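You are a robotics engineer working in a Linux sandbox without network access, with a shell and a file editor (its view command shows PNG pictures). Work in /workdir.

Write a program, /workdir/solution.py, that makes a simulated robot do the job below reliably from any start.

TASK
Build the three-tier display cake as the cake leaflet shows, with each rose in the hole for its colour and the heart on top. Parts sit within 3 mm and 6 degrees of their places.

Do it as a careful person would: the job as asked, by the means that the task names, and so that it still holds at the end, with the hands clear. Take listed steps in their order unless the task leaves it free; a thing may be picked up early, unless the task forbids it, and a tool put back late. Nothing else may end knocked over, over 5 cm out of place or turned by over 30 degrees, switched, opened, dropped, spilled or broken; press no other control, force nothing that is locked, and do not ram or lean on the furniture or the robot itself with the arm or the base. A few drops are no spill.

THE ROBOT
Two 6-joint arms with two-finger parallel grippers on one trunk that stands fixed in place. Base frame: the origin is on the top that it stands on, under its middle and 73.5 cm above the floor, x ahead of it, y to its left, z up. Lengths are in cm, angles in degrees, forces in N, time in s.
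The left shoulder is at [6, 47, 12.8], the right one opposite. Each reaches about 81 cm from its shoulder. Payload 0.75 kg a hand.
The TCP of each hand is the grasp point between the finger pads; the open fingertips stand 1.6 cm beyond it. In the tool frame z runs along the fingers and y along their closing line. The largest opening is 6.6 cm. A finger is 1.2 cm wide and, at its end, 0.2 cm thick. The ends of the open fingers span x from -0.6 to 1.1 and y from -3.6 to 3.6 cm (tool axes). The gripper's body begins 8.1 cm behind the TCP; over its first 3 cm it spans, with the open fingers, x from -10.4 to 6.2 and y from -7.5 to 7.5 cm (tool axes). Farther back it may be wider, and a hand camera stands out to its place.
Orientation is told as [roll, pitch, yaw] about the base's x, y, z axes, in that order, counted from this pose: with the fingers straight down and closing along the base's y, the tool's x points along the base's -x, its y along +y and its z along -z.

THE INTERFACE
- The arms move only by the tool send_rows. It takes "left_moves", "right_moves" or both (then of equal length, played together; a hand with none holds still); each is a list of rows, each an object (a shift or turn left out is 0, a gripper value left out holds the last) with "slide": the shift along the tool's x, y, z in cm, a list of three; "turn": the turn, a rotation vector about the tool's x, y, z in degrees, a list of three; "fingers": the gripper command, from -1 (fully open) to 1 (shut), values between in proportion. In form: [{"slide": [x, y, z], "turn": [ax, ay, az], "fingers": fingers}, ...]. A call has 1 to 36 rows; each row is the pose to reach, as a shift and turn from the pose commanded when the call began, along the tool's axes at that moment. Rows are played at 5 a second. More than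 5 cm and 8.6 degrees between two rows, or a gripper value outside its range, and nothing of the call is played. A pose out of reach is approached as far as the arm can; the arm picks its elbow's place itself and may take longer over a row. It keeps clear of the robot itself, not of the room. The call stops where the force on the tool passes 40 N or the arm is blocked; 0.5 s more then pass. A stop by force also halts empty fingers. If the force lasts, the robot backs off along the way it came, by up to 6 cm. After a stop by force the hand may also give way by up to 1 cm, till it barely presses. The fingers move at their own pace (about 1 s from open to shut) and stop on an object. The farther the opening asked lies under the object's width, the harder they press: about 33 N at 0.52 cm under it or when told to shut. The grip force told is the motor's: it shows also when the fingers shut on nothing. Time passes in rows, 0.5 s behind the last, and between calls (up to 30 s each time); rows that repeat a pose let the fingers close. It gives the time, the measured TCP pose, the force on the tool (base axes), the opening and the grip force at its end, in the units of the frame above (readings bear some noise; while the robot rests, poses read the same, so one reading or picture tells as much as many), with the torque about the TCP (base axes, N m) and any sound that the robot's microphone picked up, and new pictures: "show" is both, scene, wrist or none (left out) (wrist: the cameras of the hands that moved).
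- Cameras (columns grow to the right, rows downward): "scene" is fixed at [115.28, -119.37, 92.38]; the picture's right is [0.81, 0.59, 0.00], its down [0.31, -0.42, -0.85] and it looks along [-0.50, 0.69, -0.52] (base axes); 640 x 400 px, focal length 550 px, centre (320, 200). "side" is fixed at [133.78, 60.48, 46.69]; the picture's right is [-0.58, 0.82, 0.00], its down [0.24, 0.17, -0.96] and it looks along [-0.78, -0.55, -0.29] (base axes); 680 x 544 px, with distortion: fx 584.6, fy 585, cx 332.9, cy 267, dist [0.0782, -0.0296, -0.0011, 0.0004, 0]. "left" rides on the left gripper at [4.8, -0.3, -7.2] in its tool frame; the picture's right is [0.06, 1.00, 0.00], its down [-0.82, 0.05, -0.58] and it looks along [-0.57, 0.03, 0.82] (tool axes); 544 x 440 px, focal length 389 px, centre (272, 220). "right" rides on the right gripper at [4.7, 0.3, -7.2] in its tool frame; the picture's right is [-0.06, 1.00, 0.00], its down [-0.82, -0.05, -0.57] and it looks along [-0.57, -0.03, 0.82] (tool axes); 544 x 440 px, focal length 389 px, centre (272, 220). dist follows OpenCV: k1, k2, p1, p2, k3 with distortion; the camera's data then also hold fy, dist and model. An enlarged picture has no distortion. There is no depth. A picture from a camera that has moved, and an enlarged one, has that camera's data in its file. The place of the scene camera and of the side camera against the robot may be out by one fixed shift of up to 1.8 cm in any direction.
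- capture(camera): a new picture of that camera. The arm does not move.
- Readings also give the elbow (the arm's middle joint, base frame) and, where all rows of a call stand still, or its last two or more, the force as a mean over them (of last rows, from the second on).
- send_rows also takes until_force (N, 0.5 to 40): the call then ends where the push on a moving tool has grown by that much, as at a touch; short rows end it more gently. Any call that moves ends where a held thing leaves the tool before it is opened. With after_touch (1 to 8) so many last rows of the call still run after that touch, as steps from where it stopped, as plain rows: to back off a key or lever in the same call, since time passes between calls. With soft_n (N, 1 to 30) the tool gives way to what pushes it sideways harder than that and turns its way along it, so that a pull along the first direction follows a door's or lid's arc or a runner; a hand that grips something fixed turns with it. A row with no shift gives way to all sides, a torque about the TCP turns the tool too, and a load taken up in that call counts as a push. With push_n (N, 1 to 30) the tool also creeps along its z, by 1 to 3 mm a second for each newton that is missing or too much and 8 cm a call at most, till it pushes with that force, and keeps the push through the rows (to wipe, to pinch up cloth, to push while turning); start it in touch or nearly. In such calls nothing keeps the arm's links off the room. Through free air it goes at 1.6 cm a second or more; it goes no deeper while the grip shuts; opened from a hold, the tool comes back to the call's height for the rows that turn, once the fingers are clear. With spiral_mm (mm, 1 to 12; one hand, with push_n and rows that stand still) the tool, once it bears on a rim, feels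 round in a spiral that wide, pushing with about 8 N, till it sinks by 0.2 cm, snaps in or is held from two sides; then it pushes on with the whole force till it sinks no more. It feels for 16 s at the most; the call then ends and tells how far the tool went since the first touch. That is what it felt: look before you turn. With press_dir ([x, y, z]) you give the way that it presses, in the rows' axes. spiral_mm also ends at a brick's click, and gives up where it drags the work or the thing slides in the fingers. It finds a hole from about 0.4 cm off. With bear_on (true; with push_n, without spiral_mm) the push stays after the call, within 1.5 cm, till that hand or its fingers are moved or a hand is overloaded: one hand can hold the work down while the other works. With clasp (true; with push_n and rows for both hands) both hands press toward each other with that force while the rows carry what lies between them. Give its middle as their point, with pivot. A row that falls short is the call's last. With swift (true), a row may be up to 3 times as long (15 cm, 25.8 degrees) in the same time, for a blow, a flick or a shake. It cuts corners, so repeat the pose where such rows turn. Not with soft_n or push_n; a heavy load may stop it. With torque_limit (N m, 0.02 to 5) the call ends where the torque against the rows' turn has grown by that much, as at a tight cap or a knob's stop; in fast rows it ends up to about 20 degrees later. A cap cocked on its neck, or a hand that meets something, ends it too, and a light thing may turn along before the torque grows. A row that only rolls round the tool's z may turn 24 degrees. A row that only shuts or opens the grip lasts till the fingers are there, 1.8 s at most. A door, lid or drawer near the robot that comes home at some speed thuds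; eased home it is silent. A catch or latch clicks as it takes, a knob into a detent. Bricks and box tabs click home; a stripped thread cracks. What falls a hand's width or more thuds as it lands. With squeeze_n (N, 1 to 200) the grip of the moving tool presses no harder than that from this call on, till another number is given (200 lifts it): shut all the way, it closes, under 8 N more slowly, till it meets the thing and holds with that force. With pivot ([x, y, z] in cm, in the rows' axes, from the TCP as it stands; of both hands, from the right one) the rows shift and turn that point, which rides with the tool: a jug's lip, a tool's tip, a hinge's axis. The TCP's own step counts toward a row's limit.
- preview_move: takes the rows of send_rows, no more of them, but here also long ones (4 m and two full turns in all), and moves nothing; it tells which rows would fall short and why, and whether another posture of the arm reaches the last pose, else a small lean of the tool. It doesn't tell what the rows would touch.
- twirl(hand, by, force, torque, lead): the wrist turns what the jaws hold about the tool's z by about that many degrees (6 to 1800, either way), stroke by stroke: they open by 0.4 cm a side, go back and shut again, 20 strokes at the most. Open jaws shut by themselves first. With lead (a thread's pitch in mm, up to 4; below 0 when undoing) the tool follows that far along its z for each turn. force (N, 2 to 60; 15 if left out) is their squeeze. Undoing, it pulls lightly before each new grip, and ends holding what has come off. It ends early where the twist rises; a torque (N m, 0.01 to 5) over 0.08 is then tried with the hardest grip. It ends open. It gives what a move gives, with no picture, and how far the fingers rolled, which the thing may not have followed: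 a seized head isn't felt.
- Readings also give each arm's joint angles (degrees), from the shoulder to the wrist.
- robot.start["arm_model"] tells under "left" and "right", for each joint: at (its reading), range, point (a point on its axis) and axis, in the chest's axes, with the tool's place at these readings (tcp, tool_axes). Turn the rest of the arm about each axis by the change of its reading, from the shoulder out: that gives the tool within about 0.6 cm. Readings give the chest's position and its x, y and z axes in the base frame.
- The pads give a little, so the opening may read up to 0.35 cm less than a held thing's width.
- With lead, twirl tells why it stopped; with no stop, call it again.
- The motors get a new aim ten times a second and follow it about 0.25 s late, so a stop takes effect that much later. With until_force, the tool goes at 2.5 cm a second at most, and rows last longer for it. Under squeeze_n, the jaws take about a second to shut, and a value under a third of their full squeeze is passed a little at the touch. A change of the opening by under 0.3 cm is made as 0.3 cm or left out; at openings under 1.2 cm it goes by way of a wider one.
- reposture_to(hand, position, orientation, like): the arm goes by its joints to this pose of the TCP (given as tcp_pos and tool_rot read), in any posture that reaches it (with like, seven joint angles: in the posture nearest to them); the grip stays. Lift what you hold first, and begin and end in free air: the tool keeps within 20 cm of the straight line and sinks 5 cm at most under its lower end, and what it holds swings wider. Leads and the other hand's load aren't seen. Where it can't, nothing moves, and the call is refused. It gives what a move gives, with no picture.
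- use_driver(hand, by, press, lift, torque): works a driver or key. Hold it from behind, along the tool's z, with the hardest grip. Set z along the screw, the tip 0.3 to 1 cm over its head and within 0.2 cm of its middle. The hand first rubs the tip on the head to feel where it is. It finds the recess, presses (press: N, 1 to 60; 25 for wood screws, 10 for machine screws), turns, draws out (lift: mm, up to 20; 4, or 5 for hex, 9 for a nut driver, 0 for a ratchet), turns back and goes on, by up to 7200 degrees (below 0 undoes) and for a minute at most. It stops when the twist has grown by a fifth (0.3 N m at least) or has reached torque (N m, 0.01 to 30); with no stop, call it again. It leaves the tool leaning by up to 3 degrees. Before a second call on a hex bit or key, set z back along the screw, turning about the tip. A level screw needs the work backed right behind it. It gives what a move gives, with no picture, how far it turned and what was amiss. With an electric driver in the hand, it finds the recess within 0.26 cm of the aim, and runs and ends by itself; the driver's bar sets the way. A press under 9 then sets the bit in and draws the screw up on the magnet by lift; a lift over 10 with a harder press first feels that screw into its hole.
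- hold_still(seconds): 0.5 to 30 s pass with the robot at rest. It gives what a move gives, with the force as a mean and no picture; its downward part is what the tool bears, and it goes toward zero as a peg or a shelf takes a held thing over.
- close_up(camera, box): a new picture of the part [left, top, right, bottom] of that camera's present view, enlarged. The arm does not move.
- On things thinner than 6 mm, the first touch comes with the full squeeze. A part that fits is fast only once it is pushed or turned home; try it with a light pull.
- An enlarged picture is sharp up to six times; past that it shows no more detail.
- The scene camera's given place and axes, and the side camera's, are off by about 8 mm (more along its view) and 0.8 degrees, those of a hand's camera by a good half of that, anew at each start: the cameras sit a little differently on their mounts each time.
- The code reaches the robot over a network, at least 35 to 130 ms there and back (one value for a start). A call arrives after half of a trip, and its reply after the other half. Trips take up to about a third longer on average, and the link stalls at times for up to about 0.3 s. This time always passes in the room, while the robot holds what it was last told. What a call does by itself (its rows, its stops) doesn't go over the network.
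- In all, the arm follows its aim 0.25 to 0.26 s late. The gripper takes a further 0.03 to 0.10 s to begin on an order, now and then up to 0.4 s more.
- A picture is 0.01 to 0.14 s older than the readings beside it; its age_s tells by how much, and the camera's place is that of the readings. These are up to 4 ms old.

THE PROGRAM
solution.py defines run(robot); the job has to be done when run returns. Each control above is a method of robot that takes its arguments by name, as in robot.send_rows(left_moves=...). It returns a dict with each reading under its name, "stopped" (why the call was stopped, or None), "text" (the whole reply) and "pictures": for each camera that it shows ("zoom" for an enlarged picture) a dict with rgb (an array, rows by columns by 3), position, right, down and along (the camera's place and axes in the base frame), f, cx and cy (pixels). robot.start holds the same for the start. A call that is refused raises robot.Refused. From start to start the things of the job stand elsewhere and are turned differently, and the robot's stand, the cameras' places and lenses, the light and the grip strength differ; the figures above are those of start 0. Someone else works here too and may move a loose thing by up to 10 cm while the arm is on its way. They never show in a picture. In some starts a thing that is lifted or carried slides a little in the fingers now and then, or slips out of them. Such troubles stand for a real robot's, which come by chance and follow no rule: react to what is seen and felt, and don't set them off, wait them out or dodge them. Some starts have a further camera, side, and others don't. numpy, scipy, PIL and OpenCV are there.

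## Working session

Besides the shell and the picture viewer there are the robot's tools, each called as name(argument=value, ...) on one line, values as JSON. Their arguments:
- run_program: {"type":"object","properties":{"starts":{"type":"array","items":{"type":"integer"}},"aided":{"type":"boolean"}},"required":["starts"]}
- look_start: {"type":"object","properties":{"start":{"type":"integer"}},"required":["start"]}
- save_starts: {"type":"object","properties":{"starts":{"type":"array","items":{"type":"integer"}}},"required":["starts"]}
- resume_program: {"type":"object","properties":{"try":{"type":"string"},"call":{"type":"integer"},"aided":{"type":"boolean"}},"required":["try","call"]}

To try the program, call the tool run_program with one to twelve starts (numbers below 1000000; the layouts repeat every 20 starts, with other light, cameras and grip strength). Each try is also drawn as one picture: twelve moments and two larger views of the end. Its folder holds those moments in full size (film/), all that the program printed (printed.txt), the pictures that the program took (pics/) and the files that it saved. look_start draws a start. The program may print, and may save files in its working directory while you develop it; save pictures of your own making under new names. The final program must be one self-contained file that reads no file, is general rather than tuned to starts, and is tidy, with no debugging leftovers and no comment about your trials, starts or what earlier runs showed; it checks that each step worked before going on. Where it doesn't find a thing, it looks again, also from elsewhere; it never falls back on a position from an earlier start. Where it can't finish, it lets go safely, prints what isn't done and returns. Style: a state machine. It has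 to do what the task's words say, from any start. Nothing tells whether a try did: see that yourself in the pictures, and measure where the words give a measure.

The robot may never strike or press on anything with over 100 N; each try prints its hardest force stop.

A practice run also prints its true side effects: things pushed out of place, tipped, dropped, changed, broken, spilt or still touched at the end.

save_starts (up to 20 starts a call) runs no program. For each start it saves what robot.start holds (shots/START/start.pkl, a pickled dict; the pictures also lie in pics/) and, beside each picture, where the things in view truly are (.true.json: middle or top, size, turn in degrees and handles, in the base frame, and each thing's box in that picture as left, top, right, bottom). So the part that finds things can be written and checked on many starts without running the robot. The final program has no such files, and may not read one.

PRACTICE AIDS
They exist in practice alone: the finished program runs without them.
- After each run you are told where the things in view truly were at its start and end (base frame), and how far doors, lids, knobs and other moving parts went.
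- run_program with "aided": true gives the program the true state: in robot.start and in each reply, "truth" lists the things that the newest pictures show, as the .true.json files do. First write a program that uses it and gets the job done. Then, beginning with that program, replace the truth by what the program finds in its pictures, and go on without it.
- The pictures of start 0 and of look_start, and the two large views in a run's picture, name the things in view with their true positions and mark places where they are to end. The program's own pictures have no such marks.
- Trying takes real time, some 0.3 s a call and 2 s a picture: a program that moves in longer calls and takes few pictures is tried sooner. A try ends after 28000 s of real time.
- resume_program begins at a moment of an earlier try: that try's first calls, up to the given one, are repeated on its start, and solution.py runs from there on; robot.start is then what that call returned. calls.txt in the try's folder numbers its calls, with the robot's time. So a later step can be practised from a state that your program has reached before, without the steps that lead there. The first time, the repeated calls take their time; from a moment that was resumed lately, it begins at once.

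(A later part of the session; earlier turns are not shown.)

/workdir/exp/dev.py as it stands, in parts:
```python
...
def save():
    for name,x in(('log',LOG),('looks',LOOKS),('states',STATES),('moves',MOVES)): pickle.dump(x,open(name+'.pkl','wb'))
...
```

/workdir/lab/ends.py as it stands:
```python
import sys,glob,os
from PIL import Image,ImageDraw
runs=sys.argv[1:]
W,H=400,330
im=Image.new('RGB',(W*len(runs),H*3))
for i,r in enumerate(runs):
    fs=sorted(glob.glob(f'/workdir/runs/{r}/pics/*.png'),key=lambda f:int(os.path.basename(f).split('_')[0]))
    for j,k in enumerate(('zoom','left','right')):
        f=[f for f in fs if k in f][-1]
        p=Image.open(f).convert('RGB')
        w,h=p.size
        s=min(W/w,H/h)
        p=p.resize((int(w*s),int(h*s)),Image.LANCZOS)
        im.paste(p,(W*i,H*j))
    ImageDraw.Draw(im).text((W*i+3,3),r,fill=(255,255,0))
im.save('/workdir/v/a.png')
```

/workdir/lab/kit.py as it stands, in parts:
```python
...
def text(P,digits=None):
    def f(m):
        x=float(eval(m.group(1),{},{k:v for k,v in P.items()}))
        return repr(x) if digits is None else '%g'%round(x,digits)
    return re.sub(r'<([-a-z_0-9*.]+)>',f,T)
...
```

View /workdir/v/e1.png

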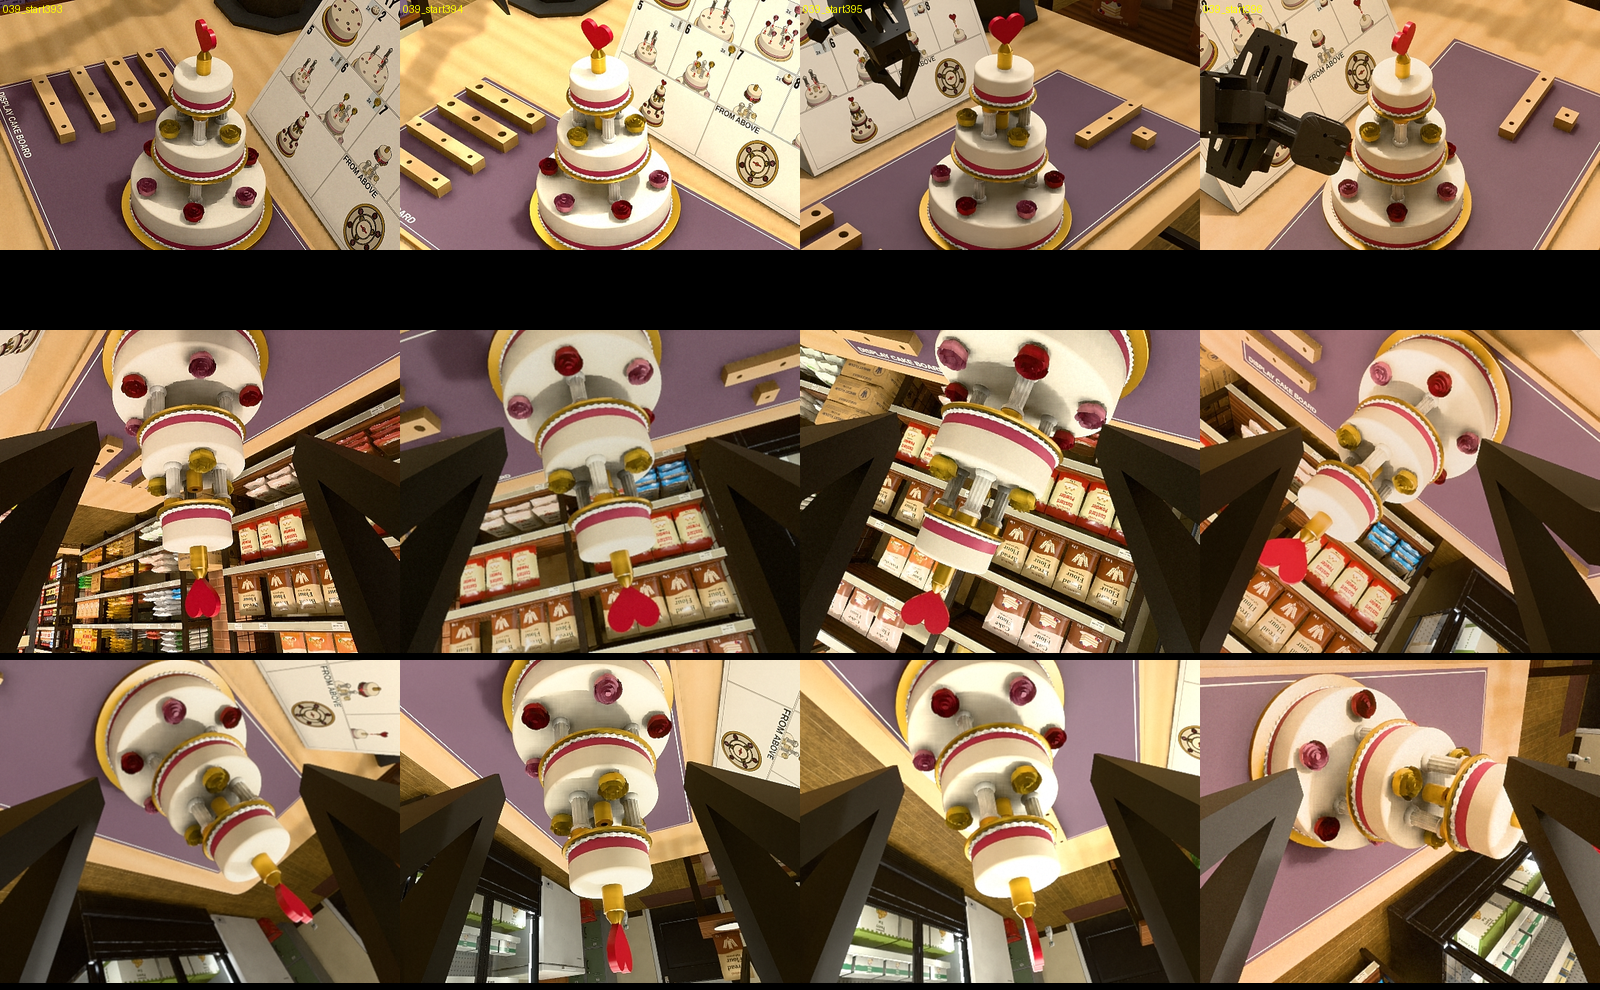

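View /workdir/v/e2.png

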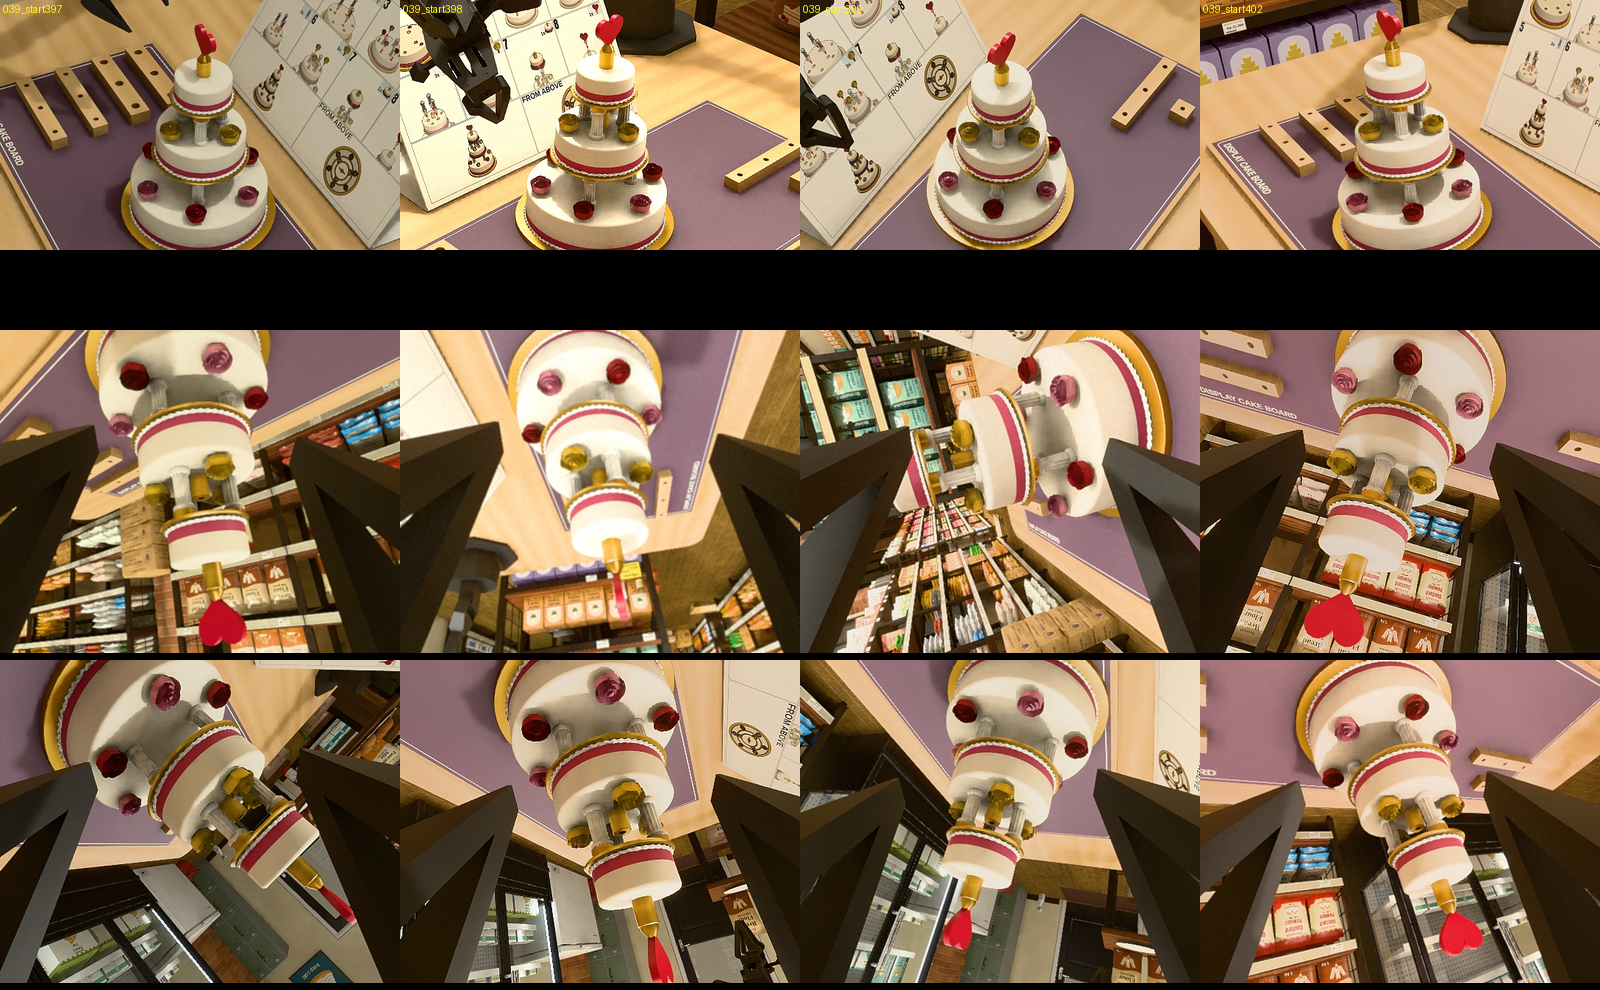

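run_program(starts=[404,405,406,407,408,409,410,411])

```text
start 404: the program ran to its end; ended at 1099 s after 734 calls; force stops 0; side effects: none; picture: runs/040_start404/film.png
truly, at the start (base frame, cm): bottom tier middle [42.5, -2.5, 4.1], turned 90.0 degrees; pillar middle [45.6, -24.7, 4.5], turned -108.0 degrees; pillar middle [49.8, -21.6, 4.5], turned 36.0 degrees; pillar middle [40.4, -25.0, 4.0], turned 139.0 degrees; pillar middle [32.6, -39.6, 4.5], turned 4.0 degrees; pillar middle [59.4, -8.9, 4.5], turned -15.0 degrees; red rose middle [30.1, -31.0, 1.8], turned -65.0 degrees; red rose middle [61.8, -16.5, 3.0], turned -39.0 degrees; middle tier middle [38.5, 17.5, 4.9], turned 90.0 degrees; red rose middle [61.3, 20.1, 3.0], turned -34.0 degrees; pink rose middle [47.5, -17.2, 3.0], turned 79.0 degrees; pink rose middle [61.6, -38.2, 3.0], turned -7.0 degrees; pillar middle [51.5, -31.5, 4.5], turned -139.0 degrees; pink rose middle [52.2, 12.2, 3.0], turned -171.0 degrees; yellow rose middle [33.4, -18.5, 3.0], turned 61.0 degrees; yellow rose middle [45.3, -32.0, 2.2], turned 60.0 degrees
truly, at the end (base frame, cm): bottom tier middle [42.5, -2.5, 4.1], turned 90.0 degrees; pillar middle [37.9, -2.5, 8.5], turned -154.0 degrees; pillar middle [44.0, 0.0, 17.6], turned 140.0 degrees; pillar middle [44.0, -5.0, 17.6], turned -174.0 degrees; pillar middle [44.8, 1.5, 8.5], turned 148.0 degrees; pillar middle [39.6, -2.5, 17.6], turned -8.0 degrees; red rose middle [34.9, -2.5, 7.2], turned -86.0 degrees; red rose middle [46.3, -9.1, 7.2], turned 26.0 degrees; middle tier middle [42.5, -2.5, 14.7], turned -151.0 degrees; red rose middle [46.3, 4.1, 7.2], turned -117.0 degrees; pink rose middle [38.7, -9.1, 7.2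], turned 96.0 degrees; pink rose middle [50.1, -2.5, 7.2], turned -175.0 degrees; pillar middle [44.8, -6.5, 8.5], turned -99.0 degrees; pink rose middle [38.7, 4.0, 7.2], turned 173.0 degrees; yellow rose middle [40.2, -6.2, 16.3], turned 54.0 degrees; yellow rose middle [46.9, -2.5, 16.3], turned 155.0 degrees
Not found: nothing
The right arm takes a pillar to the cake.
The pillar sits in its place.
The right arm takes a pillar to the cake.
The pillar sits in its place.
The right arm takes a pillar to the cake.
The pillar sits in its place.
The right arm takes a pink rose to the cake.
The pink rose sits in its place.
The left arm takes a red rose to the cake.
The red rose sits in its place.
The right arm takes a red rose to the cake.
The red rose sits in its place.
The left arm takes a pink rose to the cake.
The pink rose sits in its place.
The right arm takes a red rose to the cake.
The red rose sits in its place.
The right arm takes a pink rose to the cake.
The pink rose sits in its place.
The left arm takes a middle tier to the cake.
The middle tier sits in its place.
The right arm takes a pillar to the cake.
The pillar sits in its place.
The right arm takes a pillar to the cake.
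The pillar sits in its place.
The right arm takes a pillar to the cake.
The pillar sits in its place.
The right arm takes a yellow rose to the cake.
The yellow rose sits in its place.
The left arm takes a yellow rose to the cake.
The yellow rose sits in its place.
The right arm takes a yellow rose to the cake.
The yellow rose sits in its place.
The left arm takes a top tier to the cake.
The top tier sits in its place.
The left arm takes a heart to the cake.
The heart sits in its place.
The cake is built.

start 405: the program ran to its end; ended at 1141 s after 777 calls; force stops 0; side effects: none; picture: runs/040_start405/film.png
truly, at the start (base frame, cm): bottom tier middle [42.5, -2.5, 4.1], turned 90.0 degrees; pillar middle [62.8, -35.9, 4.5], turned 164.0 degrees; pillar middle [41.3, -39.7, 4.5], turned -15.0 degrees; pillar middle [63.7, -16.6, 4.5], turned -125.0 degrees; pillar middle [38.2, -17.5, 4.5], turned -33.0 degrees; pillar middle [61.4, -12.2, 4.5], turned 149.0 degrees; red rose middle [45.5, -19.7, 3.0], turned 84.0 degrees; red rose middle [51.4, -28.6, 2.3], turned -114.0 degrees; middle tier middle [38.4, 29.4, 4.9], turned 91.0 degrees; red rose middle [62.9, 31.3, 3.0], turned 60.0 degrees; pink rose middle [33.3, -18.5, 3.0], turned 121.0 degrees; pink rose middle [64.2, -23.4, 1.7], turned -149.0 degrees; pillar middle [51.4, -16.4, 4.5], turned 139.0 degrees; pink rose middle [56.1, 10.8, 3.0], turned 158.0 degrees; yellow rose middle [37.1, -41.2, 1.8], turned 101.0 degrees; yellow rose middle [30.4, -27.8, 1.8], turned 43.0 degrees
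truly, at the end (base frame, cm): bottom tier middle [42.5, -2.5, 4.1], turned 90.0 degrees; pillar middle [44.0, -4.9, 17.6], turned -160.0 degrees; pillar middle [44.0, 0.1, 17.6], turned -40.0 degrees; pillar middle [44.8, 1.5, 8.5], turned -94.0 degrees; pillar middle [39.6, -2.4, 17.6], turned -40.0 degrees; pillar middle [44.8, -6.5, 8.5], turned 180.0 degrees; red rose middle [34.9, -2.5, 7.2], turned 59.0 degrees; red rose middle [46.3, -9.1, 7.2], turned 87.0 degrees; middle tier middle [42.5, -2.4, 14.7], turned 90.0 degrees; red rose middle [46.3, 4.0, 7.2], turned 3.0 degrees; pink rose middle [50.1, -2.5, 7.2], turned 153.0 degrees; pink rose middle [38.7, -9.1, 7.2], turned -114.0 degrees; pillar middle [37.9, -2.5, 8.5], turned 113.0 degrees; pink rose middle [38.7, 4.1, 7.2], turned 135.0 degrees; yellow rose middle [46.9, -2.4, 16.3], turned -75.0 degrees; yellow rose middle [40.3, -6.2, 16.3], turned 54.0 degrees
Not found: middle tier
The right arm takes a pillar to the cake.
The pillar sits in its place.
The right arm takes a pillar to the cake.
The pillar sits in its place.
The right arm takes a pillar to the cake.
The pillar sits in its place.
The left arm takes a yellow rose to a better spot.
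The right arm takes a pink rose to the cake.
The pink rose sits in its place.
The left arm takes a red rose to the cake.
The red rose sits in its place.
The right arm takes a red rose to the cake.
The red rose sits in its place.
The right arm takes a red rose to the cake.
The red rose sits in its place.
The left arm takes a pink rose to the cake.
The pink rose sits in its place.
The right arm takes a pink rose to the cake.
The pink rose doesn't go in.
The pink rose sits in its place.
Not found: nothing
The left arm takes a middle tier to the cake.
The middle tier sits in its place.
The right arm takes a pillar to the cake.
The pillar sits in its place.
The right arm takes a pillar to the cake.
The pillar sits in its place.
The right arm takes a pillar to the cake.
The pillar sits in its place.
The right arm takes a yellow rose to the cake.
The yellow rose sits in its place.
The left arm takes a yellow rose to the cake.
The left arm takes a yellow rose to the cake.
The yellow rose sits in its place.
The right arm takes a yellow rose to the cake.
The yellow rose sits in its place.
The left arm takes a top tier to the cake.
The top tier sits in its place.
The left arm takes a heart to the cake.
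The fingers stopped at 0.00 cm, not at about 4.5 cm.
The left arm takes a heart to the cake.
The heart sits in its place.
The cake is built.

start 406: the program ran to its end; ended at 995 s after 697 calls; force stops 0; side effects: none; picture: runs/040_start406/film.png
truly, at the start (base frame, cm): bottom tier middle [42.5, -2.5, 4.1], turned 90.0 degrees; pillar middle [40.3, -39.7, 4.5], turned -98.0 degrees; pillar middle [45.7, -38.4, 4.5], turned -129.0 degrees; pillar middle [36.0, -24.0, 4.7], turned -27.0 degrees; pillar middle [31.4, -39.4, 4.5], turned 166.0 degrees; pillar middle [32.3, -34.7, 4.5], turned -160.0 degrees; red rose middle [63.2, -14.3, 3.0], turned 55.0 degrees; red rose middle [45.5, -24.2, 2.3], turned -85.0 degrees; middle tier middle [38.5, 17.5, 4.9], turned 90.0 degrees; red rose middle [54.6, 13.6, 3.0], turned 134.0 degrees; pink rose middle [30.5, -28.9, 1.8], turned -98.0 degrees; pink rose middle [41.8, -30.0, 3.4], turned 133.0 degrees; pillar middle [58.3, 0.8, 4.5], turned 24.0 degrees; pink rose middle [61.1, 7.5, 3.0], turned -80.0 degrees; yellow rose middle [39.2, -18.5, 3.0], turned 37.0 degrees; yellow rose middle [42.1, -24.1, 3.4], turned -95.0 degrees
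truly, at the end (base frame, cm): bottom tier middle [42.5, -2.5, 4.1], turned 90.0 degrees; pillar middle [44.1, -5.1, 17.6], turned 12.0 degrees; pillar middle [37.9, -2.5, 8.5], turned -148.0 degrees; pillar middle [44.9, 1.5, 8.5], turned 49.0 degrees; pillar middle [39.7, -2.5, 17.6], turned -106.0 degrees; pillar middle [44.8, -6.5, 8.5], turned -90.0 degrees; red rose middle [34.9, -2.5, 7.2], turned 109.0 degrees; red rose middle [46.3, -9.1, 7.2], turned -115.0 degrees; middle tier middle [42.6, -2.5, 14.7], turned -30.0 degrees; red rose middle [46.3, 4.1, 7.2], turned 115.0 degrees; pink rose middle [50.1, -2.5, 7.2], turned 29.0 degrees; pink rose middle [38.7, -9.1, 7.2], turned 175.0 degrees; pillar middle [44.1, 0.0, 17.6], turned -3.0 degrees; pink rose middle [38.7, 4.0, 7.2], turned -114.0 degrees; yellow rose middle [40.4, -6.3, 16.3], turned 33.0 degrees; yellow rose middle [47.0, -2.5, 16.3], turned -76.0 degrees
Not found: nothing
The right arm takes a pillar to the cake.
The pillar sits in its place.
The right arm takes a pillar to the cake.
The pillar sits in its place.
The right arm takes a pillar to the cake.
The pillar sits in its place.
The right arm takes a pink rose to the cake.
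The pink rose sits in its place.
The right arm takes a red rose to the cake.
The red rose sits in its place.
The left arm takes a red rose to the cake.
The red rose sits in its place.
The left arm takes a pink rose to the cake.
The pink rose sits in its place.
The right arm takes a red rose to the cake.
The red rose sits in its place.
The right arm takes a pink rose to the cake.
The pink rose sits in its place.
The left arm takes a middle tier to the cake.
The middle tier sits in its place.
The left arm takes a pillar to the cake.
The pillar sits in its place.
The right arm takes a pillar to the cake.
The pillar sits in its place.
The right arm takes a pillar to the cake.
The pillar sits in its place.
The right arm takes a yellow rose to the cake.
The yellow rose sits in its place.
The left arm takes a yellow rose to the cake.
The yellow rose sits in its place.
The right arm takes a yellow rose to the cake.
The yellow rose sits in its place.
The left arm takes a top tier to the cake.
The top tier sits in its place.
The left arm takes a heart to the cake.
The heart sits in its place.
The cake is built.

start 407: the program ran to its end; ended at 1220 s after 808 calls; force stops 0; side effects: none; picture: runs/040_start407/film.png
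truly, at the start (base frame, cm): bottom tier middle [42.9, -2.2, 4.1], turned 90.0 degrees; pillar middle [59.1, -8.1, 4.5], turned -129.0 degrees; pillar middle [63.8, -36.0, 4.5], turned -123.0 degrees; pillar middle [53.2, -19.5, 4.5], turned 162.0 degrees; pillar middle [33.6, -21.0, 4.5], turned -74.0 degrees; pillar middle [47.7, -38.2, 4.5], turned 64.0 degrees; red rose middle [30.4, -37.9, 1.8], turned 159.0 degrees; red rose middle [62.0, -41.0, 1.8], turned -73.0 degrees; middle tier middle [38.9, 17.8, 4.9], turned 90.0 degrees; red rose middle [63.7, 31.3, 3.0], turned 30.0 degrees; pink rose middle [52.7, -37.3, 3.0], turned 58.0 degrees; pink rose middle [63.3, -1.1, 3.0], turned 162.0 degrees; pillar middle [58.2, -18.4, 4.5], turned 60.0 degrees; pink rose middle [56.2, -0.2, 3.0], turned 1.0 degrees; yellow rose middle [42.4, -29.6, 3.5], turned -168.0 degrees; yellow rose middle [63.8, -23.8, 3.0], turned -130.0 degrees
truly, at the end (base frame, cm): bottom tier middle [42.9, -2.2, 4.1], turned 90.0 degrees; pillar middle [40.1, -2.2, 17.6], turned -114.0 degrees; pillar middle [44.4, -4.7, 17.6], turned -69.0 degrees; pillar middle [45.2, 1.8, 8.5], turned -174.0 degrees; pillar middle [44.4, 0.3, 17.6], turned 72.0 degrees; pillar middle [45.2, -6.2, 8.5], turned 109.0 degrees; red rose middle [46.7, -8.8, 7.2], turned 150.0 degrees; red rose middle [35.3, -2.1, 7.2], turned -90.0 degrees; middle tier middle [42.9, -2.2, 14.7], turned -30.0 degrees; red rose middle [46.7, 4.4, 7.2], turned 16.0 degrees; pink rose middle [39.1, -8.7, 7.2], turned 129.0 degrees; pink rose middle [39.1, 4.4, 7.2], turned 114.0 degrees; pillar middle [38.3, -2.2, 8.5], turned 131.0 degrees; pink rose middle [50.5, -2.2, 7.2], turned 4.0 degrees; yellow rose middle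 [40.8, -5.9, 16.3], turned -146.0 degrees; yellow rose middle [40.8, 1.6, 16.3], turned -44.0 degrees
Not found: nothing
The right arm takes a pillar to the cake.
The pillar sits in its place.
The right arm takes a pillar to the cake.
The pillar sits in its place.
The right arm takes a pillar to the cake.
The pillar sits in its place.
The left arm takes a pink rose to the cake.
The pink rose sits in its place.
The left arm takes a red rose to the cake.
The red rose sits in its place.
The right arm takes a red rose to the cake.
The red rose sits in its place.
The right arm takes a red rose to the cake.
The red rose sits in its place.
The left arm takes a pink rose to the cake.
The pink rose sits in its place.
The right arm takes a pink rose to the cake.
The pink rose sits in its place.
The left arm takes a middle tier to the cake.
The middle tier sits in its place.
The left arm takes a heart to a better spot.
The right arm takes a pillar to the cake.
The pillar sits in its place.
The right arm takes a pillar to the cake.
The pillar sits in its place.
The right arm takes a pillar to the cake.
The pillar sits in its place.
The left arm takes a yellow rose to the cake.
The yellow rose sits in its place.
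The right arm takes a yellow rose to the cake.
The yellow rose sits in its place.
The right arm takes a yellow rose to the cake.
The yellow rose sits in its place.
The left arm takes a top tier to the cake.
The top tier sits in its place.
The left arm takes a heart to a better spot.
The left arm takes a heart to the cake.
The heart doesn't go in.
The heart sits in its place.
The cake is built.

start 408: the program ran to its end; ended at 1039 s after 711 calls; force stops 0; side effects: none; picture: runs/040_start408/film.png
truly, at the start (base frame, cm): bottom tier middle [47.4, -5.1, 4.1], turned 32.0 degrees; pillar middle [60.1, -40.1, 4.5], turned 121.0 degrees; pillar middle [63.2, -22.3, 4.5], turned -167.0 degrees; pillar middle [40.4, -22.8, 4.0], turned -73.0 degrees; pillar middle [31.6, -24.1, 4.5], turned 18.0 degrees; pillar middle [53.1, -22.8, 4.5], turned 117.0 degrees; red rose middle [49.7, -41.1, 1.8], turned 10.0 degrees; red rose middle [42.9, -40.2, 3.0], turned -164.0 degrees; middle tier middle [38.5, 17.5, 4.9], turned 90.0 degrees; red rose middle [45.1, 27.8, 3.0], turned 145.0 degrees; pink rose middle [57.5, -25.5, 3.0], turned 164.0 degrees; pink rose middle [30.1, -28.7, 1.8], turned 164.0 degrees; pillar middle [36.3, -39.6, 4.5], turned -63.0 degrees; pink rose middle [53.4, 34.0, 3.0], turned 109.0 degrees; yellow rose middle [60.3, -31.8, 3.0], turned -96.0 degrees; yellow rose middle [64.8, -13.3, 1.8], turned -86.0 degrees
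truly, at the end (base frame, cm): bottom tier middle [47.4, -5.1, 4.1], turned 32.0 degrees; pillar middle [50.4, -5.1, 17.6], turned -115.0 degrees; pillar middle [52.0, -5.0, 8.5], turned -153.0 degrees; pillar middle [45.3, -9.2, 8.5], turned -56.0 degrees; pillar middle [46.0, -2.6, 17.6], turned -111.0 degrees; pillar middle [45.0, -1.2, 8.5], turned 147.0 degrees; red rose middle [43.9, -11.8, 7.2], turned 69.0 degrees; red rose middle [55.0, -4.9, 7.2], turned 105.0 degrees; middle tier middle [47.4, -5.1, 14.7], turned 151.0 degrees; red rose middle [43.4, 1.3, 7.2], turned 153.0 degrees; pink rose middle [39.8, -5.4, 7.2], turned -176.0 degrees; pink rose middle [51.5, -11.5, 7.2], turned 147.0 degrees; pillar middle [46.1, -7.7, 17.6], turned 40.0 degrees; pink rose middle [51.0, 1.6, 7.2], turned 132.0 degrees; yellow rose middle [49.7, -8.8, 16.3], turned -72.0 degrees; yellow rose middle [43.0, -5.2, 16.3], turned -122.0 degrees
Not found: nothing
The right arm takes a pillar to the cake.
The pillar sits in its place.
The right arm takes a pillar to the cake.
The pillar sits in its place.
The right arm takes a pillar to the cake.
The pillar sits in its place.
The right arm takes a red rose to the cake.
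The red rose sits in its place.
The left arm takes a pink rose to the cake.
The pink rose sits in its place.
The right arm takes a pink rose to the cake.
The pink rose has to be found anew.
Not found: nothing
The right arm takes a pink rose to the cake.
The pink rose sits in its place.
The left arm takes a red rose to the cake.
The red rose sits in its place.
The right arm takes a pink rose to the cake.
The pink rose sits in its place.
The right arm takes a red rose to the cake.
The red rose sits in its place.
The left arm takes a middle tier to the cake.
The middle tier sits in its place.
The right arm takes a pillar to the cake.
The pillar sits in its place.
The right arm takes a pillar to the cake.
The pillar sits in its place.
The right arm takes a pillar to the cake.
The pillar sits in its place.
The left arm takes a yellow rose to the cake.
The yellow rose sits in its place.
The right arm takes a yellow rose to the cake.
The yellow rose sits in its place.
The right arm takes a yellow rose to the cake.
The yellow rose sits in its place.
The left arm takes a top tier to the cake.
The top tier sits in its place.
The left arm takes a heart to the cake.
The heart sits in its place.
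The cake is built.

start 409: the program ran to its end; ended at 975 s after 670 calls; force stops 0; side effects: none; picture: runs/040_start409/film.png
truly, at the start (base frame, cm): bottom tier middle [42.5, 2.5, 4.1], turned 90.0 degrees; pillar middle [32.2, -22.9, 4.5], turned -6.0 degrees; pillar middle [40.4, -19.7, 4.0], turned -101.0 degrees; pillar middle [32.7, -16.2, 4.5], turned -172.0 degrees; pillar middle [42.0, -35.3, 4.5], turned -88.0 degrees; pillar middle [31.9, -10.8, 4.5], turned -136.0 degrees; red rose middle [63.0, -11.1, 3.0], turned 20.0 degrees; red rose middle [59.8, -35.3, 3.0], turned 8.0 degrees; middle tier middle [40.7, 23.4, 4.9], turned 47.0 degrees; red rose middle [57.1, 19.6, 3.0], turned -136.0 degrees; pink rose middle [33.9, -35.1, 3.0], turned -137.0 degrees; pink rose middle [47.6, -35.4, 3.0], turned -130.0 degrees; pillar middle [51.1, -22.4, 4.5], turned -4.0 degrees; pink rose middle [61.3, 7.3, 3.0], turned 16.0 degrees; yellow rose middle [56.9, 10.3, 3.0], turned -95.0 degrees; yellow rose middle [62.2, -25.3, 3.0], turned 140.0 degrees
truly, at the end (base frame, cm): bottom tier middle [42.5, 2.5, 4.1], turned 90.0 degrees; pillar middle [44.0, 0.0, 17.6], turned -3.0 degrees; pillar middle [39.6, 2.6, 17.6], turned -69.0 degrees; pillar middle [44.8, -1.5, 8.5], turned 119.0 degrees; pillar middle [44.8, 6.5, 8.5], turned 46.0 degrees; pillar middle [44.0, 5.0, 17.6], turned -164.0 degrees; red rose middle [34.9, 2.5, 7.2], turned 51.0 degrees; red rose middle [46.3, -4.2, 7.2], turned 61.0 degrees; middle tier middle [42.5, 2.6, 14.7], turned -30.0 degrees; red rose middle [46.3, 9.0, 7.2], turned 127.0 degrees; pink rose middle [50.1, 2.5, 7.2], turned -117.0 degrees; pink rose middle [38.7, -4.1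, 7.2], turned -89.0 degrees; pillar middle [37.9, 2.5, 8.5], turned 16.0 degrees; pink rose middle [38.8, 9.1, 7.2], turned -8.0 degrees; yellow rose middle [40.4, 6.4, 16.3], turned -102.0 degrees; yellow rose middle [46.9, 2.5, 16.3], turned 153.0 degrees
Not found: nothing
The right arm takes a pillar to the cake.
The pillar sits in its place.
The right arm takes a pillar to the cake.
The pillar sits in its place.
The right arm takes a pillar to the cake.
The pillar sits in its place.
The right arm takes a pink rose to the cake.
The pink rose sits in its place.
The right arm takes a red rose to the cake.
The red rose sits in its place.
The right arm takes a red rose to the cake.
The red rose sits in its place.
The left arm takes a red rose to the cake.
The red rose sits in its place.
The right arm takes a pink rose to the cake.
The pink rose sits in its place.
The left arm takes a pink rose to the cake.
The pink rose sits in its place.
The left arm takes a middle tier to the cake.
The middle tier sits in its place.
The right arm takes a pillar to the cake.
The pillar sits in its place.
The right arm takes a pillar to the cake.
The pillar sits in its place.
The right arm takes a pillar to the cake.
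The pillar sits in its place.
The right arm takes a yellow rose to the cake.
The yellow rose sits in its place.
The left arm takes a yellow rose to the cake.
The yellow rose sits in its place.
The left arm takes a yellow rose to the cake.
The yellow rose sits in its place.
The left arm takes a top tier to the cake.
The top tier sits in its place.
The left arm takes a heart to the cake.
The heart sits in its place.
The cake is built.

start 410: the program ran to its end; ended at 1808 s after 1045 calls; force stops 0; side effects: none; picture: runs/040_start410/film.png
truly, at the start (base frame, cm): bottom tier middle [53.4, 0.2, 4.1], turned -17.0 degrees; pillar middle [33.5, -21.7, 1.4], turned -89.0 degrees; pillar middle [30.2, -31.0, 1.0], turned -93.0 degrees; pillar middle [42.8, -41.7, 1.0], turned -179.0 degrees; pillar middle [50.8, -36.1, 3.3], turned 0.0 degrees; pillar middle [51.4, -17.4, 3.3], turned -16.0 degrees; red rose middle [66.7, -23.7, 3.0], turned -101.0 degrees; red rose middle [56.8, -32.5, 2.3], turned 77.0 degrees; middle tier middle [43.5, 22.5, 4.9], turned 90.0 degrees; red rose middle [44.0, 41.1, 1.8], turned 74.0 degrees; pink rose middle [50.2, -21.9, 2.3], turned -61.0 degrees; pink rose middle [66.6, -28.7, 3.0], turned 172.0 degrees; pillar middle [65.3, -17.2, 4.5], turned -138.0 degrees; pink rose middle [44.8, 36.2, 3.0], turned -70.0 degrees; yellow rose middle [69.8, -9.4, 1.8], turned 148.0 degrees; yellow rose middle [39.8, -11.8, 3.0], turned -98.0 degrees
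truly, at the end (base frame, cm): bottom tier middle [53.4, 0.2, 4.1], turned -17.0 degrees; pillar middle [48.9, -0.8, 8.5], turned -157.0 degrees; pillar middle [54.3, 3.0, 17.6], turned 119.0 degrees; pillar middle [50.6, -0.4, 17.6], turned -58.0 degrees; pillar middle [54.8, 4.6, 8.5], turned 19.0 degrees; pillar middle [55.4, -2.0, 17.6], turned 50.0 degrees; red rose middle [46.0, -1.6, 7.2], turned -116.0 degrees; red rose middle [58.6, -5.3, 7.2], turned -28.0 degrees; middle tier middle [53.4, 0.2, 14.7], turned -138.0 degrees; red rose middle [55.6, 7.4, 7.2], turned -59.0 degrees; pink rose middle [51.2, -7.1, 7.2], turned 20.0 degrees; pink rose middle [48.2, 5.8, 7.2], turned 134.0 degrees; pillar middle [56.6, -3.2, 8.5], turned -114.0 degrees; pink rose middle [60.8, 1.9, 7.2], turned 16.0 degrees; yellow rose middle [52.1, -3.9, 16.3], turned 168.0 degrees; yellow rose middle [57.7, 1.2, 16.3], turned -175.0 degrees
Not found: nothing
The right arm takes a yellow rose to a better spot.
The right arm takes a yellow rose to a better spot.
The right arm takes a pillar to the cake.
The pillar sits in its place.
The right arm takes a pillar to the cake.
The pillar sits in its place.
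The right arm takes a pillar to the cake.
The pillar sits in its place.
The left arm takes a heart to a better spot.
The left arm takes a pink rose to the cake.
The pink rose sits in its place.
The right arm takes a pink rose to the cake.
The pink rose sits in its place.
The right arm takes a pink rose to the cake.
The pink rose sits in its place.
The right arm takes a red rose to the cake.
The red rose sits in its place.
The left arm takes a red rose to the cake.
The red rose sits in its place.
The right arm takes a red rose to the cake.
The red rose sits in its place.
The left arm takes a middle tier to the cake.
The middle tier sits in its place.
The right arm takes a pillar to the cake.
The pillar sits in its place.
The right arm takes a pillar to the cake.
The pillar sits in its place.
The right arm takes a pillar to the cake.
The pillar sits in its place.
The left arm takes a yellow rose to the cake.
The yellow rose sits in its place.
The right arm takes a yellow rose to the cake.
The yellow rose sits in its place.
The left arm takes a yellow rose to a better spot.
The left arm takes a yellow rose to the cake.
The left arm takes a yellow rose to a better spot.
The left arm takes a yellow rose to a better spot.
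The left arm takes a yellow rose to a better spot.
The left arm takes a yellow rose to a better spot.
The left arm takes a yellow rose to a better spot.
The left arm takes a yellow rose to a better spot.
The left arm takes a yellow rose to the cake.
The yellow rose sits in its place.
The left arm takes a top tier to the cake.
The top tier sits in its place.
The left arm takes a heart to a better spot.
The left arm takes a heart to the cake.
The heart sits in its place.
The cake is built.

start 411: the program ran to its end; ended at 1073 s after 726 calls; force stops 0; side effects: none; picture: runs/040_start411/film.png
truly, at the start (base frame, cm): bottom tier middle [42.5, -2.5, 4.1], turned 90.0 degrees; pillar middle [39.1, -15.8, 4.5], turned -112.0 degrees; pillar middle [47.8, -39.8, 4.5], turned -106.0 degrees; pillar middle [62.9, -23.9, 4.5], turned 47.0 degrees; pillar middle [41.0, -39.6, 2.8], turned 177.0 degrees; pillar middle [40.9, -18.4, 2.2], turned -78.0 degrees; red rose middle [58.4, -10.8, 3.0], turned -100.0 degrees; red rose middle [30.3, -36.8, 1.8], turned -19.0 degrees; middle tier middle [37.4, 17.8, 4.9], turned 95.0 degrees; red rose middle [49.9, 11.9, 3.0], turned 13.0 degrees; pink rose middle [46.5, -18.9, 3.0], turned 148.0 degrees; pink rose middle [59.6, -33.6, 3.0], turned 156.0 degrees; pillar middle [61.6, -6.4, 4.5], turned -51.0 degrees; pink rose middle [57.7, 20.7, 3.0], turned 28.0 degrees; yellow rose middle [57.9, -41.2, 1.8], turned 158.0 degrees; yellow rose middle [64.7, -11.0, 1.8], turned 27.0 degrees
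truly, at the end (base frame, cm): bottom tier middle [42.5, -2.5, 4.1], turned 90.0 degrees; pillar middle [44.9, 1.5, 8.5], turned -105.0 degrees; pillar middle [44.1, -5.0, 17.6], turned -69.0 degrees; pillar middle [38.0, -2.5, 8.5], turned 112.0 degrees; pillar middle [44.1, 0.0, 17.6], turned 169.0 degrees; pillar middle [39.7, -2.5, 17.6], turned 35.0 degrees; red rose middle [34.9, -2.5, 7.2], turned -99.0 degrees; red rose middle [46.3, -9.1, 7.2], turned -24.0 degrees; middle tier middle [42.6, -2.5, 14.7], turned -150.0 degrees; red rose middle [46.4, 4.1, 7.2], turned 15.0 degrees; pink rose middle [38.7, -9.1, 7.2], turned -179.0 degrees; pink rose middle [50.1, -2.5, 7.2], turned 164.0 degrees; pillar middle [44.9, -6.5, 8.5], turned -32.0 degrees; pink rose middle [38.8, 4.0, 7.2], turned -52.0 degrees; yellow rose middle [40.4, -6.2, 16.3], turned -146.0 degrees; yellow rose middle [47.0, -2.5, 16.3], turned 91.0 degrees
Not found: nothing
The right arm takes a pillar to the cake.
The pillar sits in its place.
The right arm takes a pillar to the cake.
The pillar sits in its place.
The right arm takes a pillar to the cake.
The pillar sits in its place.
The right arm takes a pink rose to the cake.
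The pink rose sits in its place.
The left arm takes a red rose to the cake.
The red rose sits in its place.
The right arm takes a red rose to the cake.
The right arm takes a red rose to the cake.
The red rose sits in its place.
The left arm takes a pink rose to the cake.
The pink rose sits in its place.
The right arm takes a red rose to the cake.
The red rose sits in its place.
The right arm takes a pink rose to the cake.
The pink rose sits in its place.
The left arm takes a middle tier to the cake.
The middle tier sits in its place.
The right arm takes a pillar to the cake.
The pillar sits in its place.
The right arm takes a pillar to the cake.
The pillar sits in its place.
The right arm takes a pillar to the cake.
The pillar sits in its place.
The right arm takes a yellow rose to the cake.
The yellow rose sits in its place.
The left arm takes a yellow rose to the cake.
The yellow rose sits in its place.
The right arm takes a yellow rose to the cake.
The yellow rose sits in its place.
The left arm takes a top tier to the cake.
The top tier sits in its place.
The left arm takes a heart to the cake.
The heart sits in its place.
The cake is built.
```

```bash
cd /workdir && md5sum solution.py final_039.py && python3 lab/ends.py 040_start404 040_start405 040_start406 040_start407 && cp v/a.png v/e3.png && python3 lab/ends.py 040_start408 040_start409 040_start410 040_start411 && cp v/a.png v/e4.png; ls runs/040_start404
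```

```text
b5e64bfd4ddf6678fe37fa24c871af1f  solution.py
b5e64bfd4ddf6678fe37fa24c871af1f  final_039.py
calls.txt
film
film.png
pics
printed.txt
solution.py
```

View /workdir/v/e3.png

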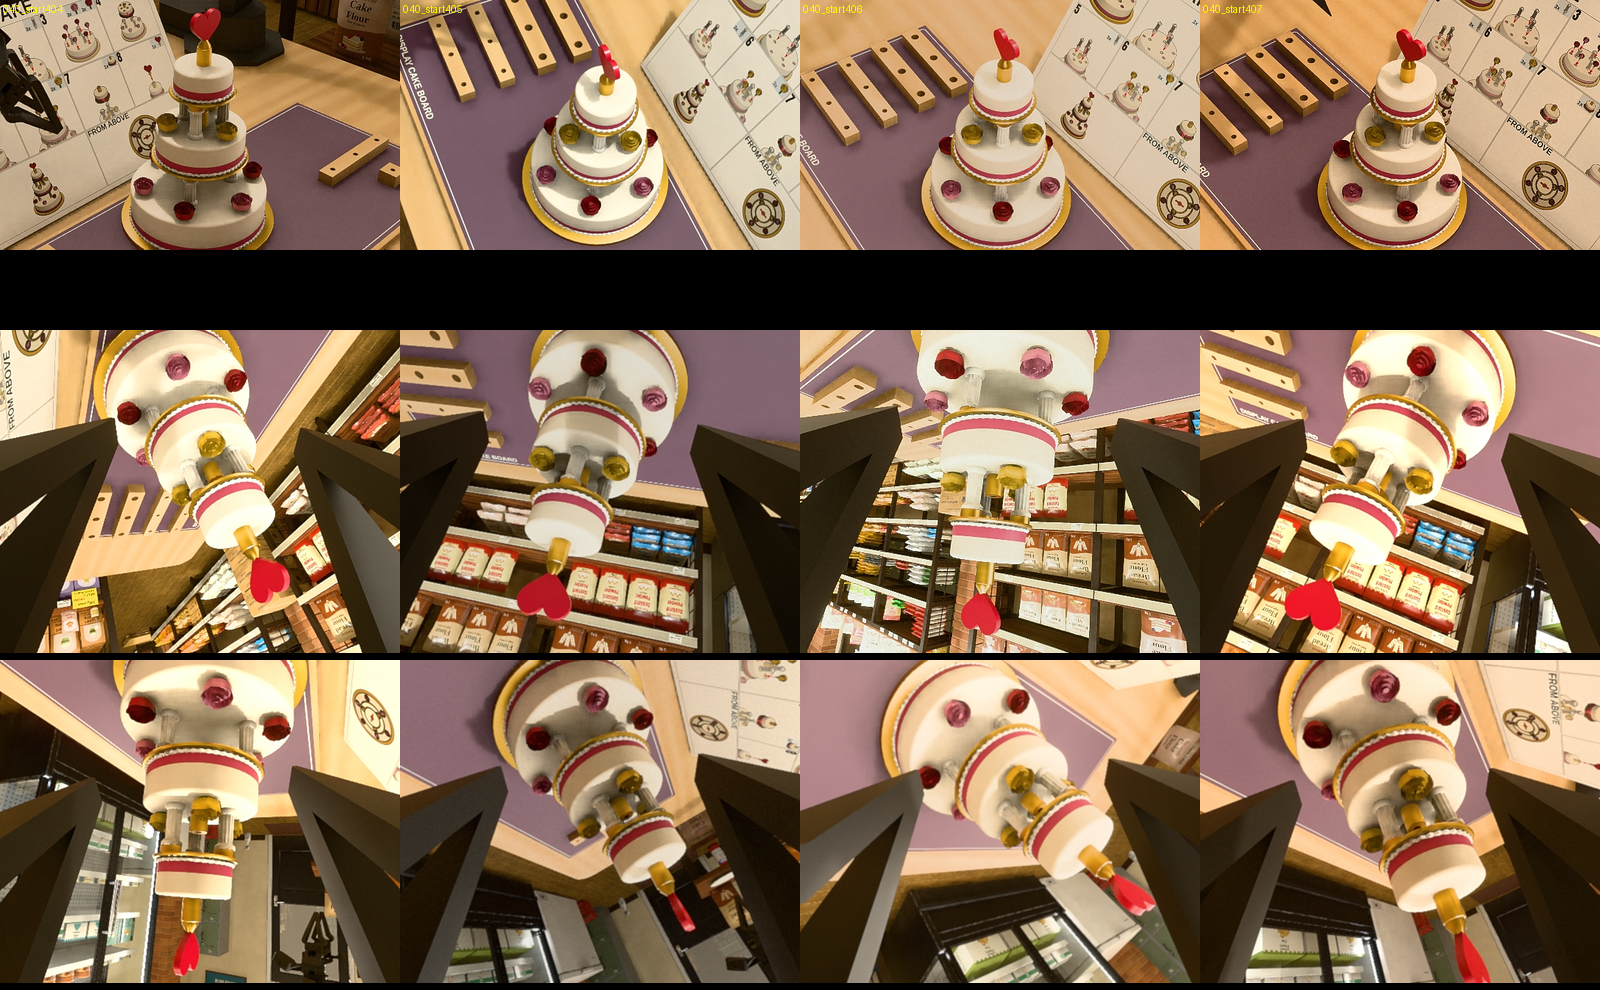

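View /workdir/v/e4.png

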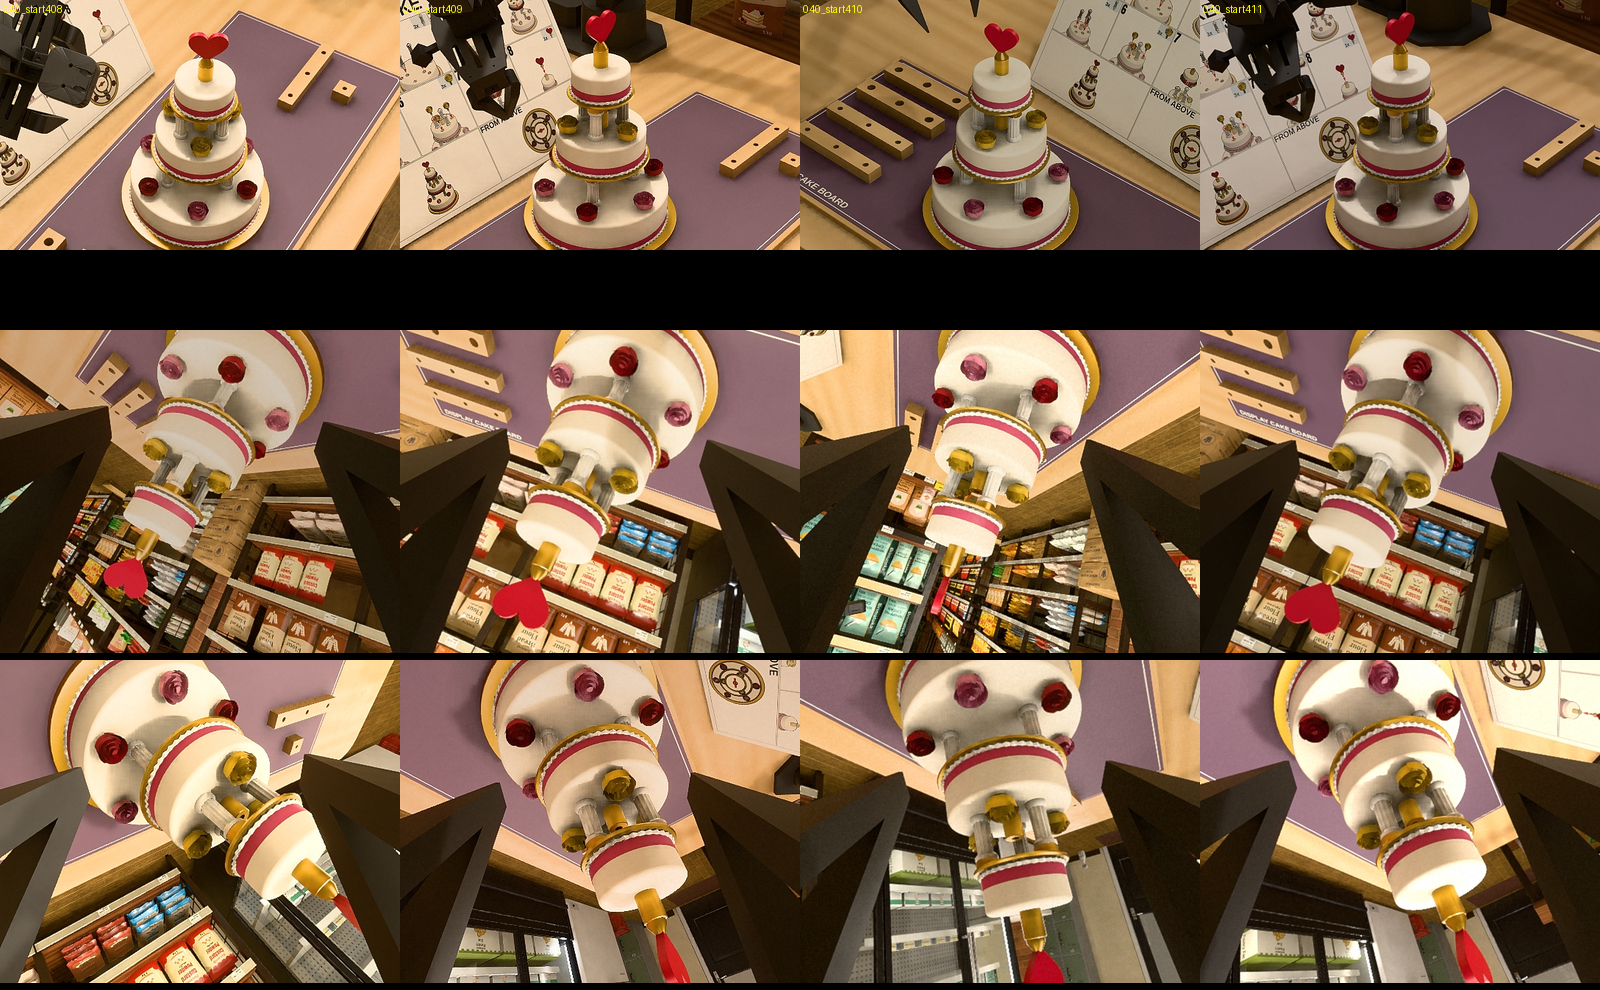

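```bash
cd /workdir && ls runs/040_start410/film && python3 - <<'E'
from PIL import Image
import glob
print(Image.open('runs/040_start410/film.png').size)
runs=sorted(glob.glob('runs/039_*')+glob.glob('runs/040_*'))
W,H=400,250
im=Image.new('RGB',(W*4,H*4))
from PIL import ImageDraw
for i,r in enumerate(runs):
    f=sorted(glob.glob(r+'/film/*'))
    g=[x for x in f if 'end' in x] or f
    p=Image.open(g[0] if g is not f else f[-1]).convert('RGB'); p.thumbnail((W,H),Image.LANCZOS)
    im.paste(p,(W*(i%4),H*(i//4))); ImageDraw.Draw(im).text((W*(i%4)+3,H*(i//4)+3),r[5:],fill=(255,255,0))
im.save('v/a.png')
E
```

```text
00_0s.png
01_37s.png
02_116s.png
03_207s.png
04_294s.png
05_454s.png
06_564s.png
07_786s.png
08_1077s.png
09_1340s.png
10_1568s.png
11_1808s.png
(1280, 1000)
```

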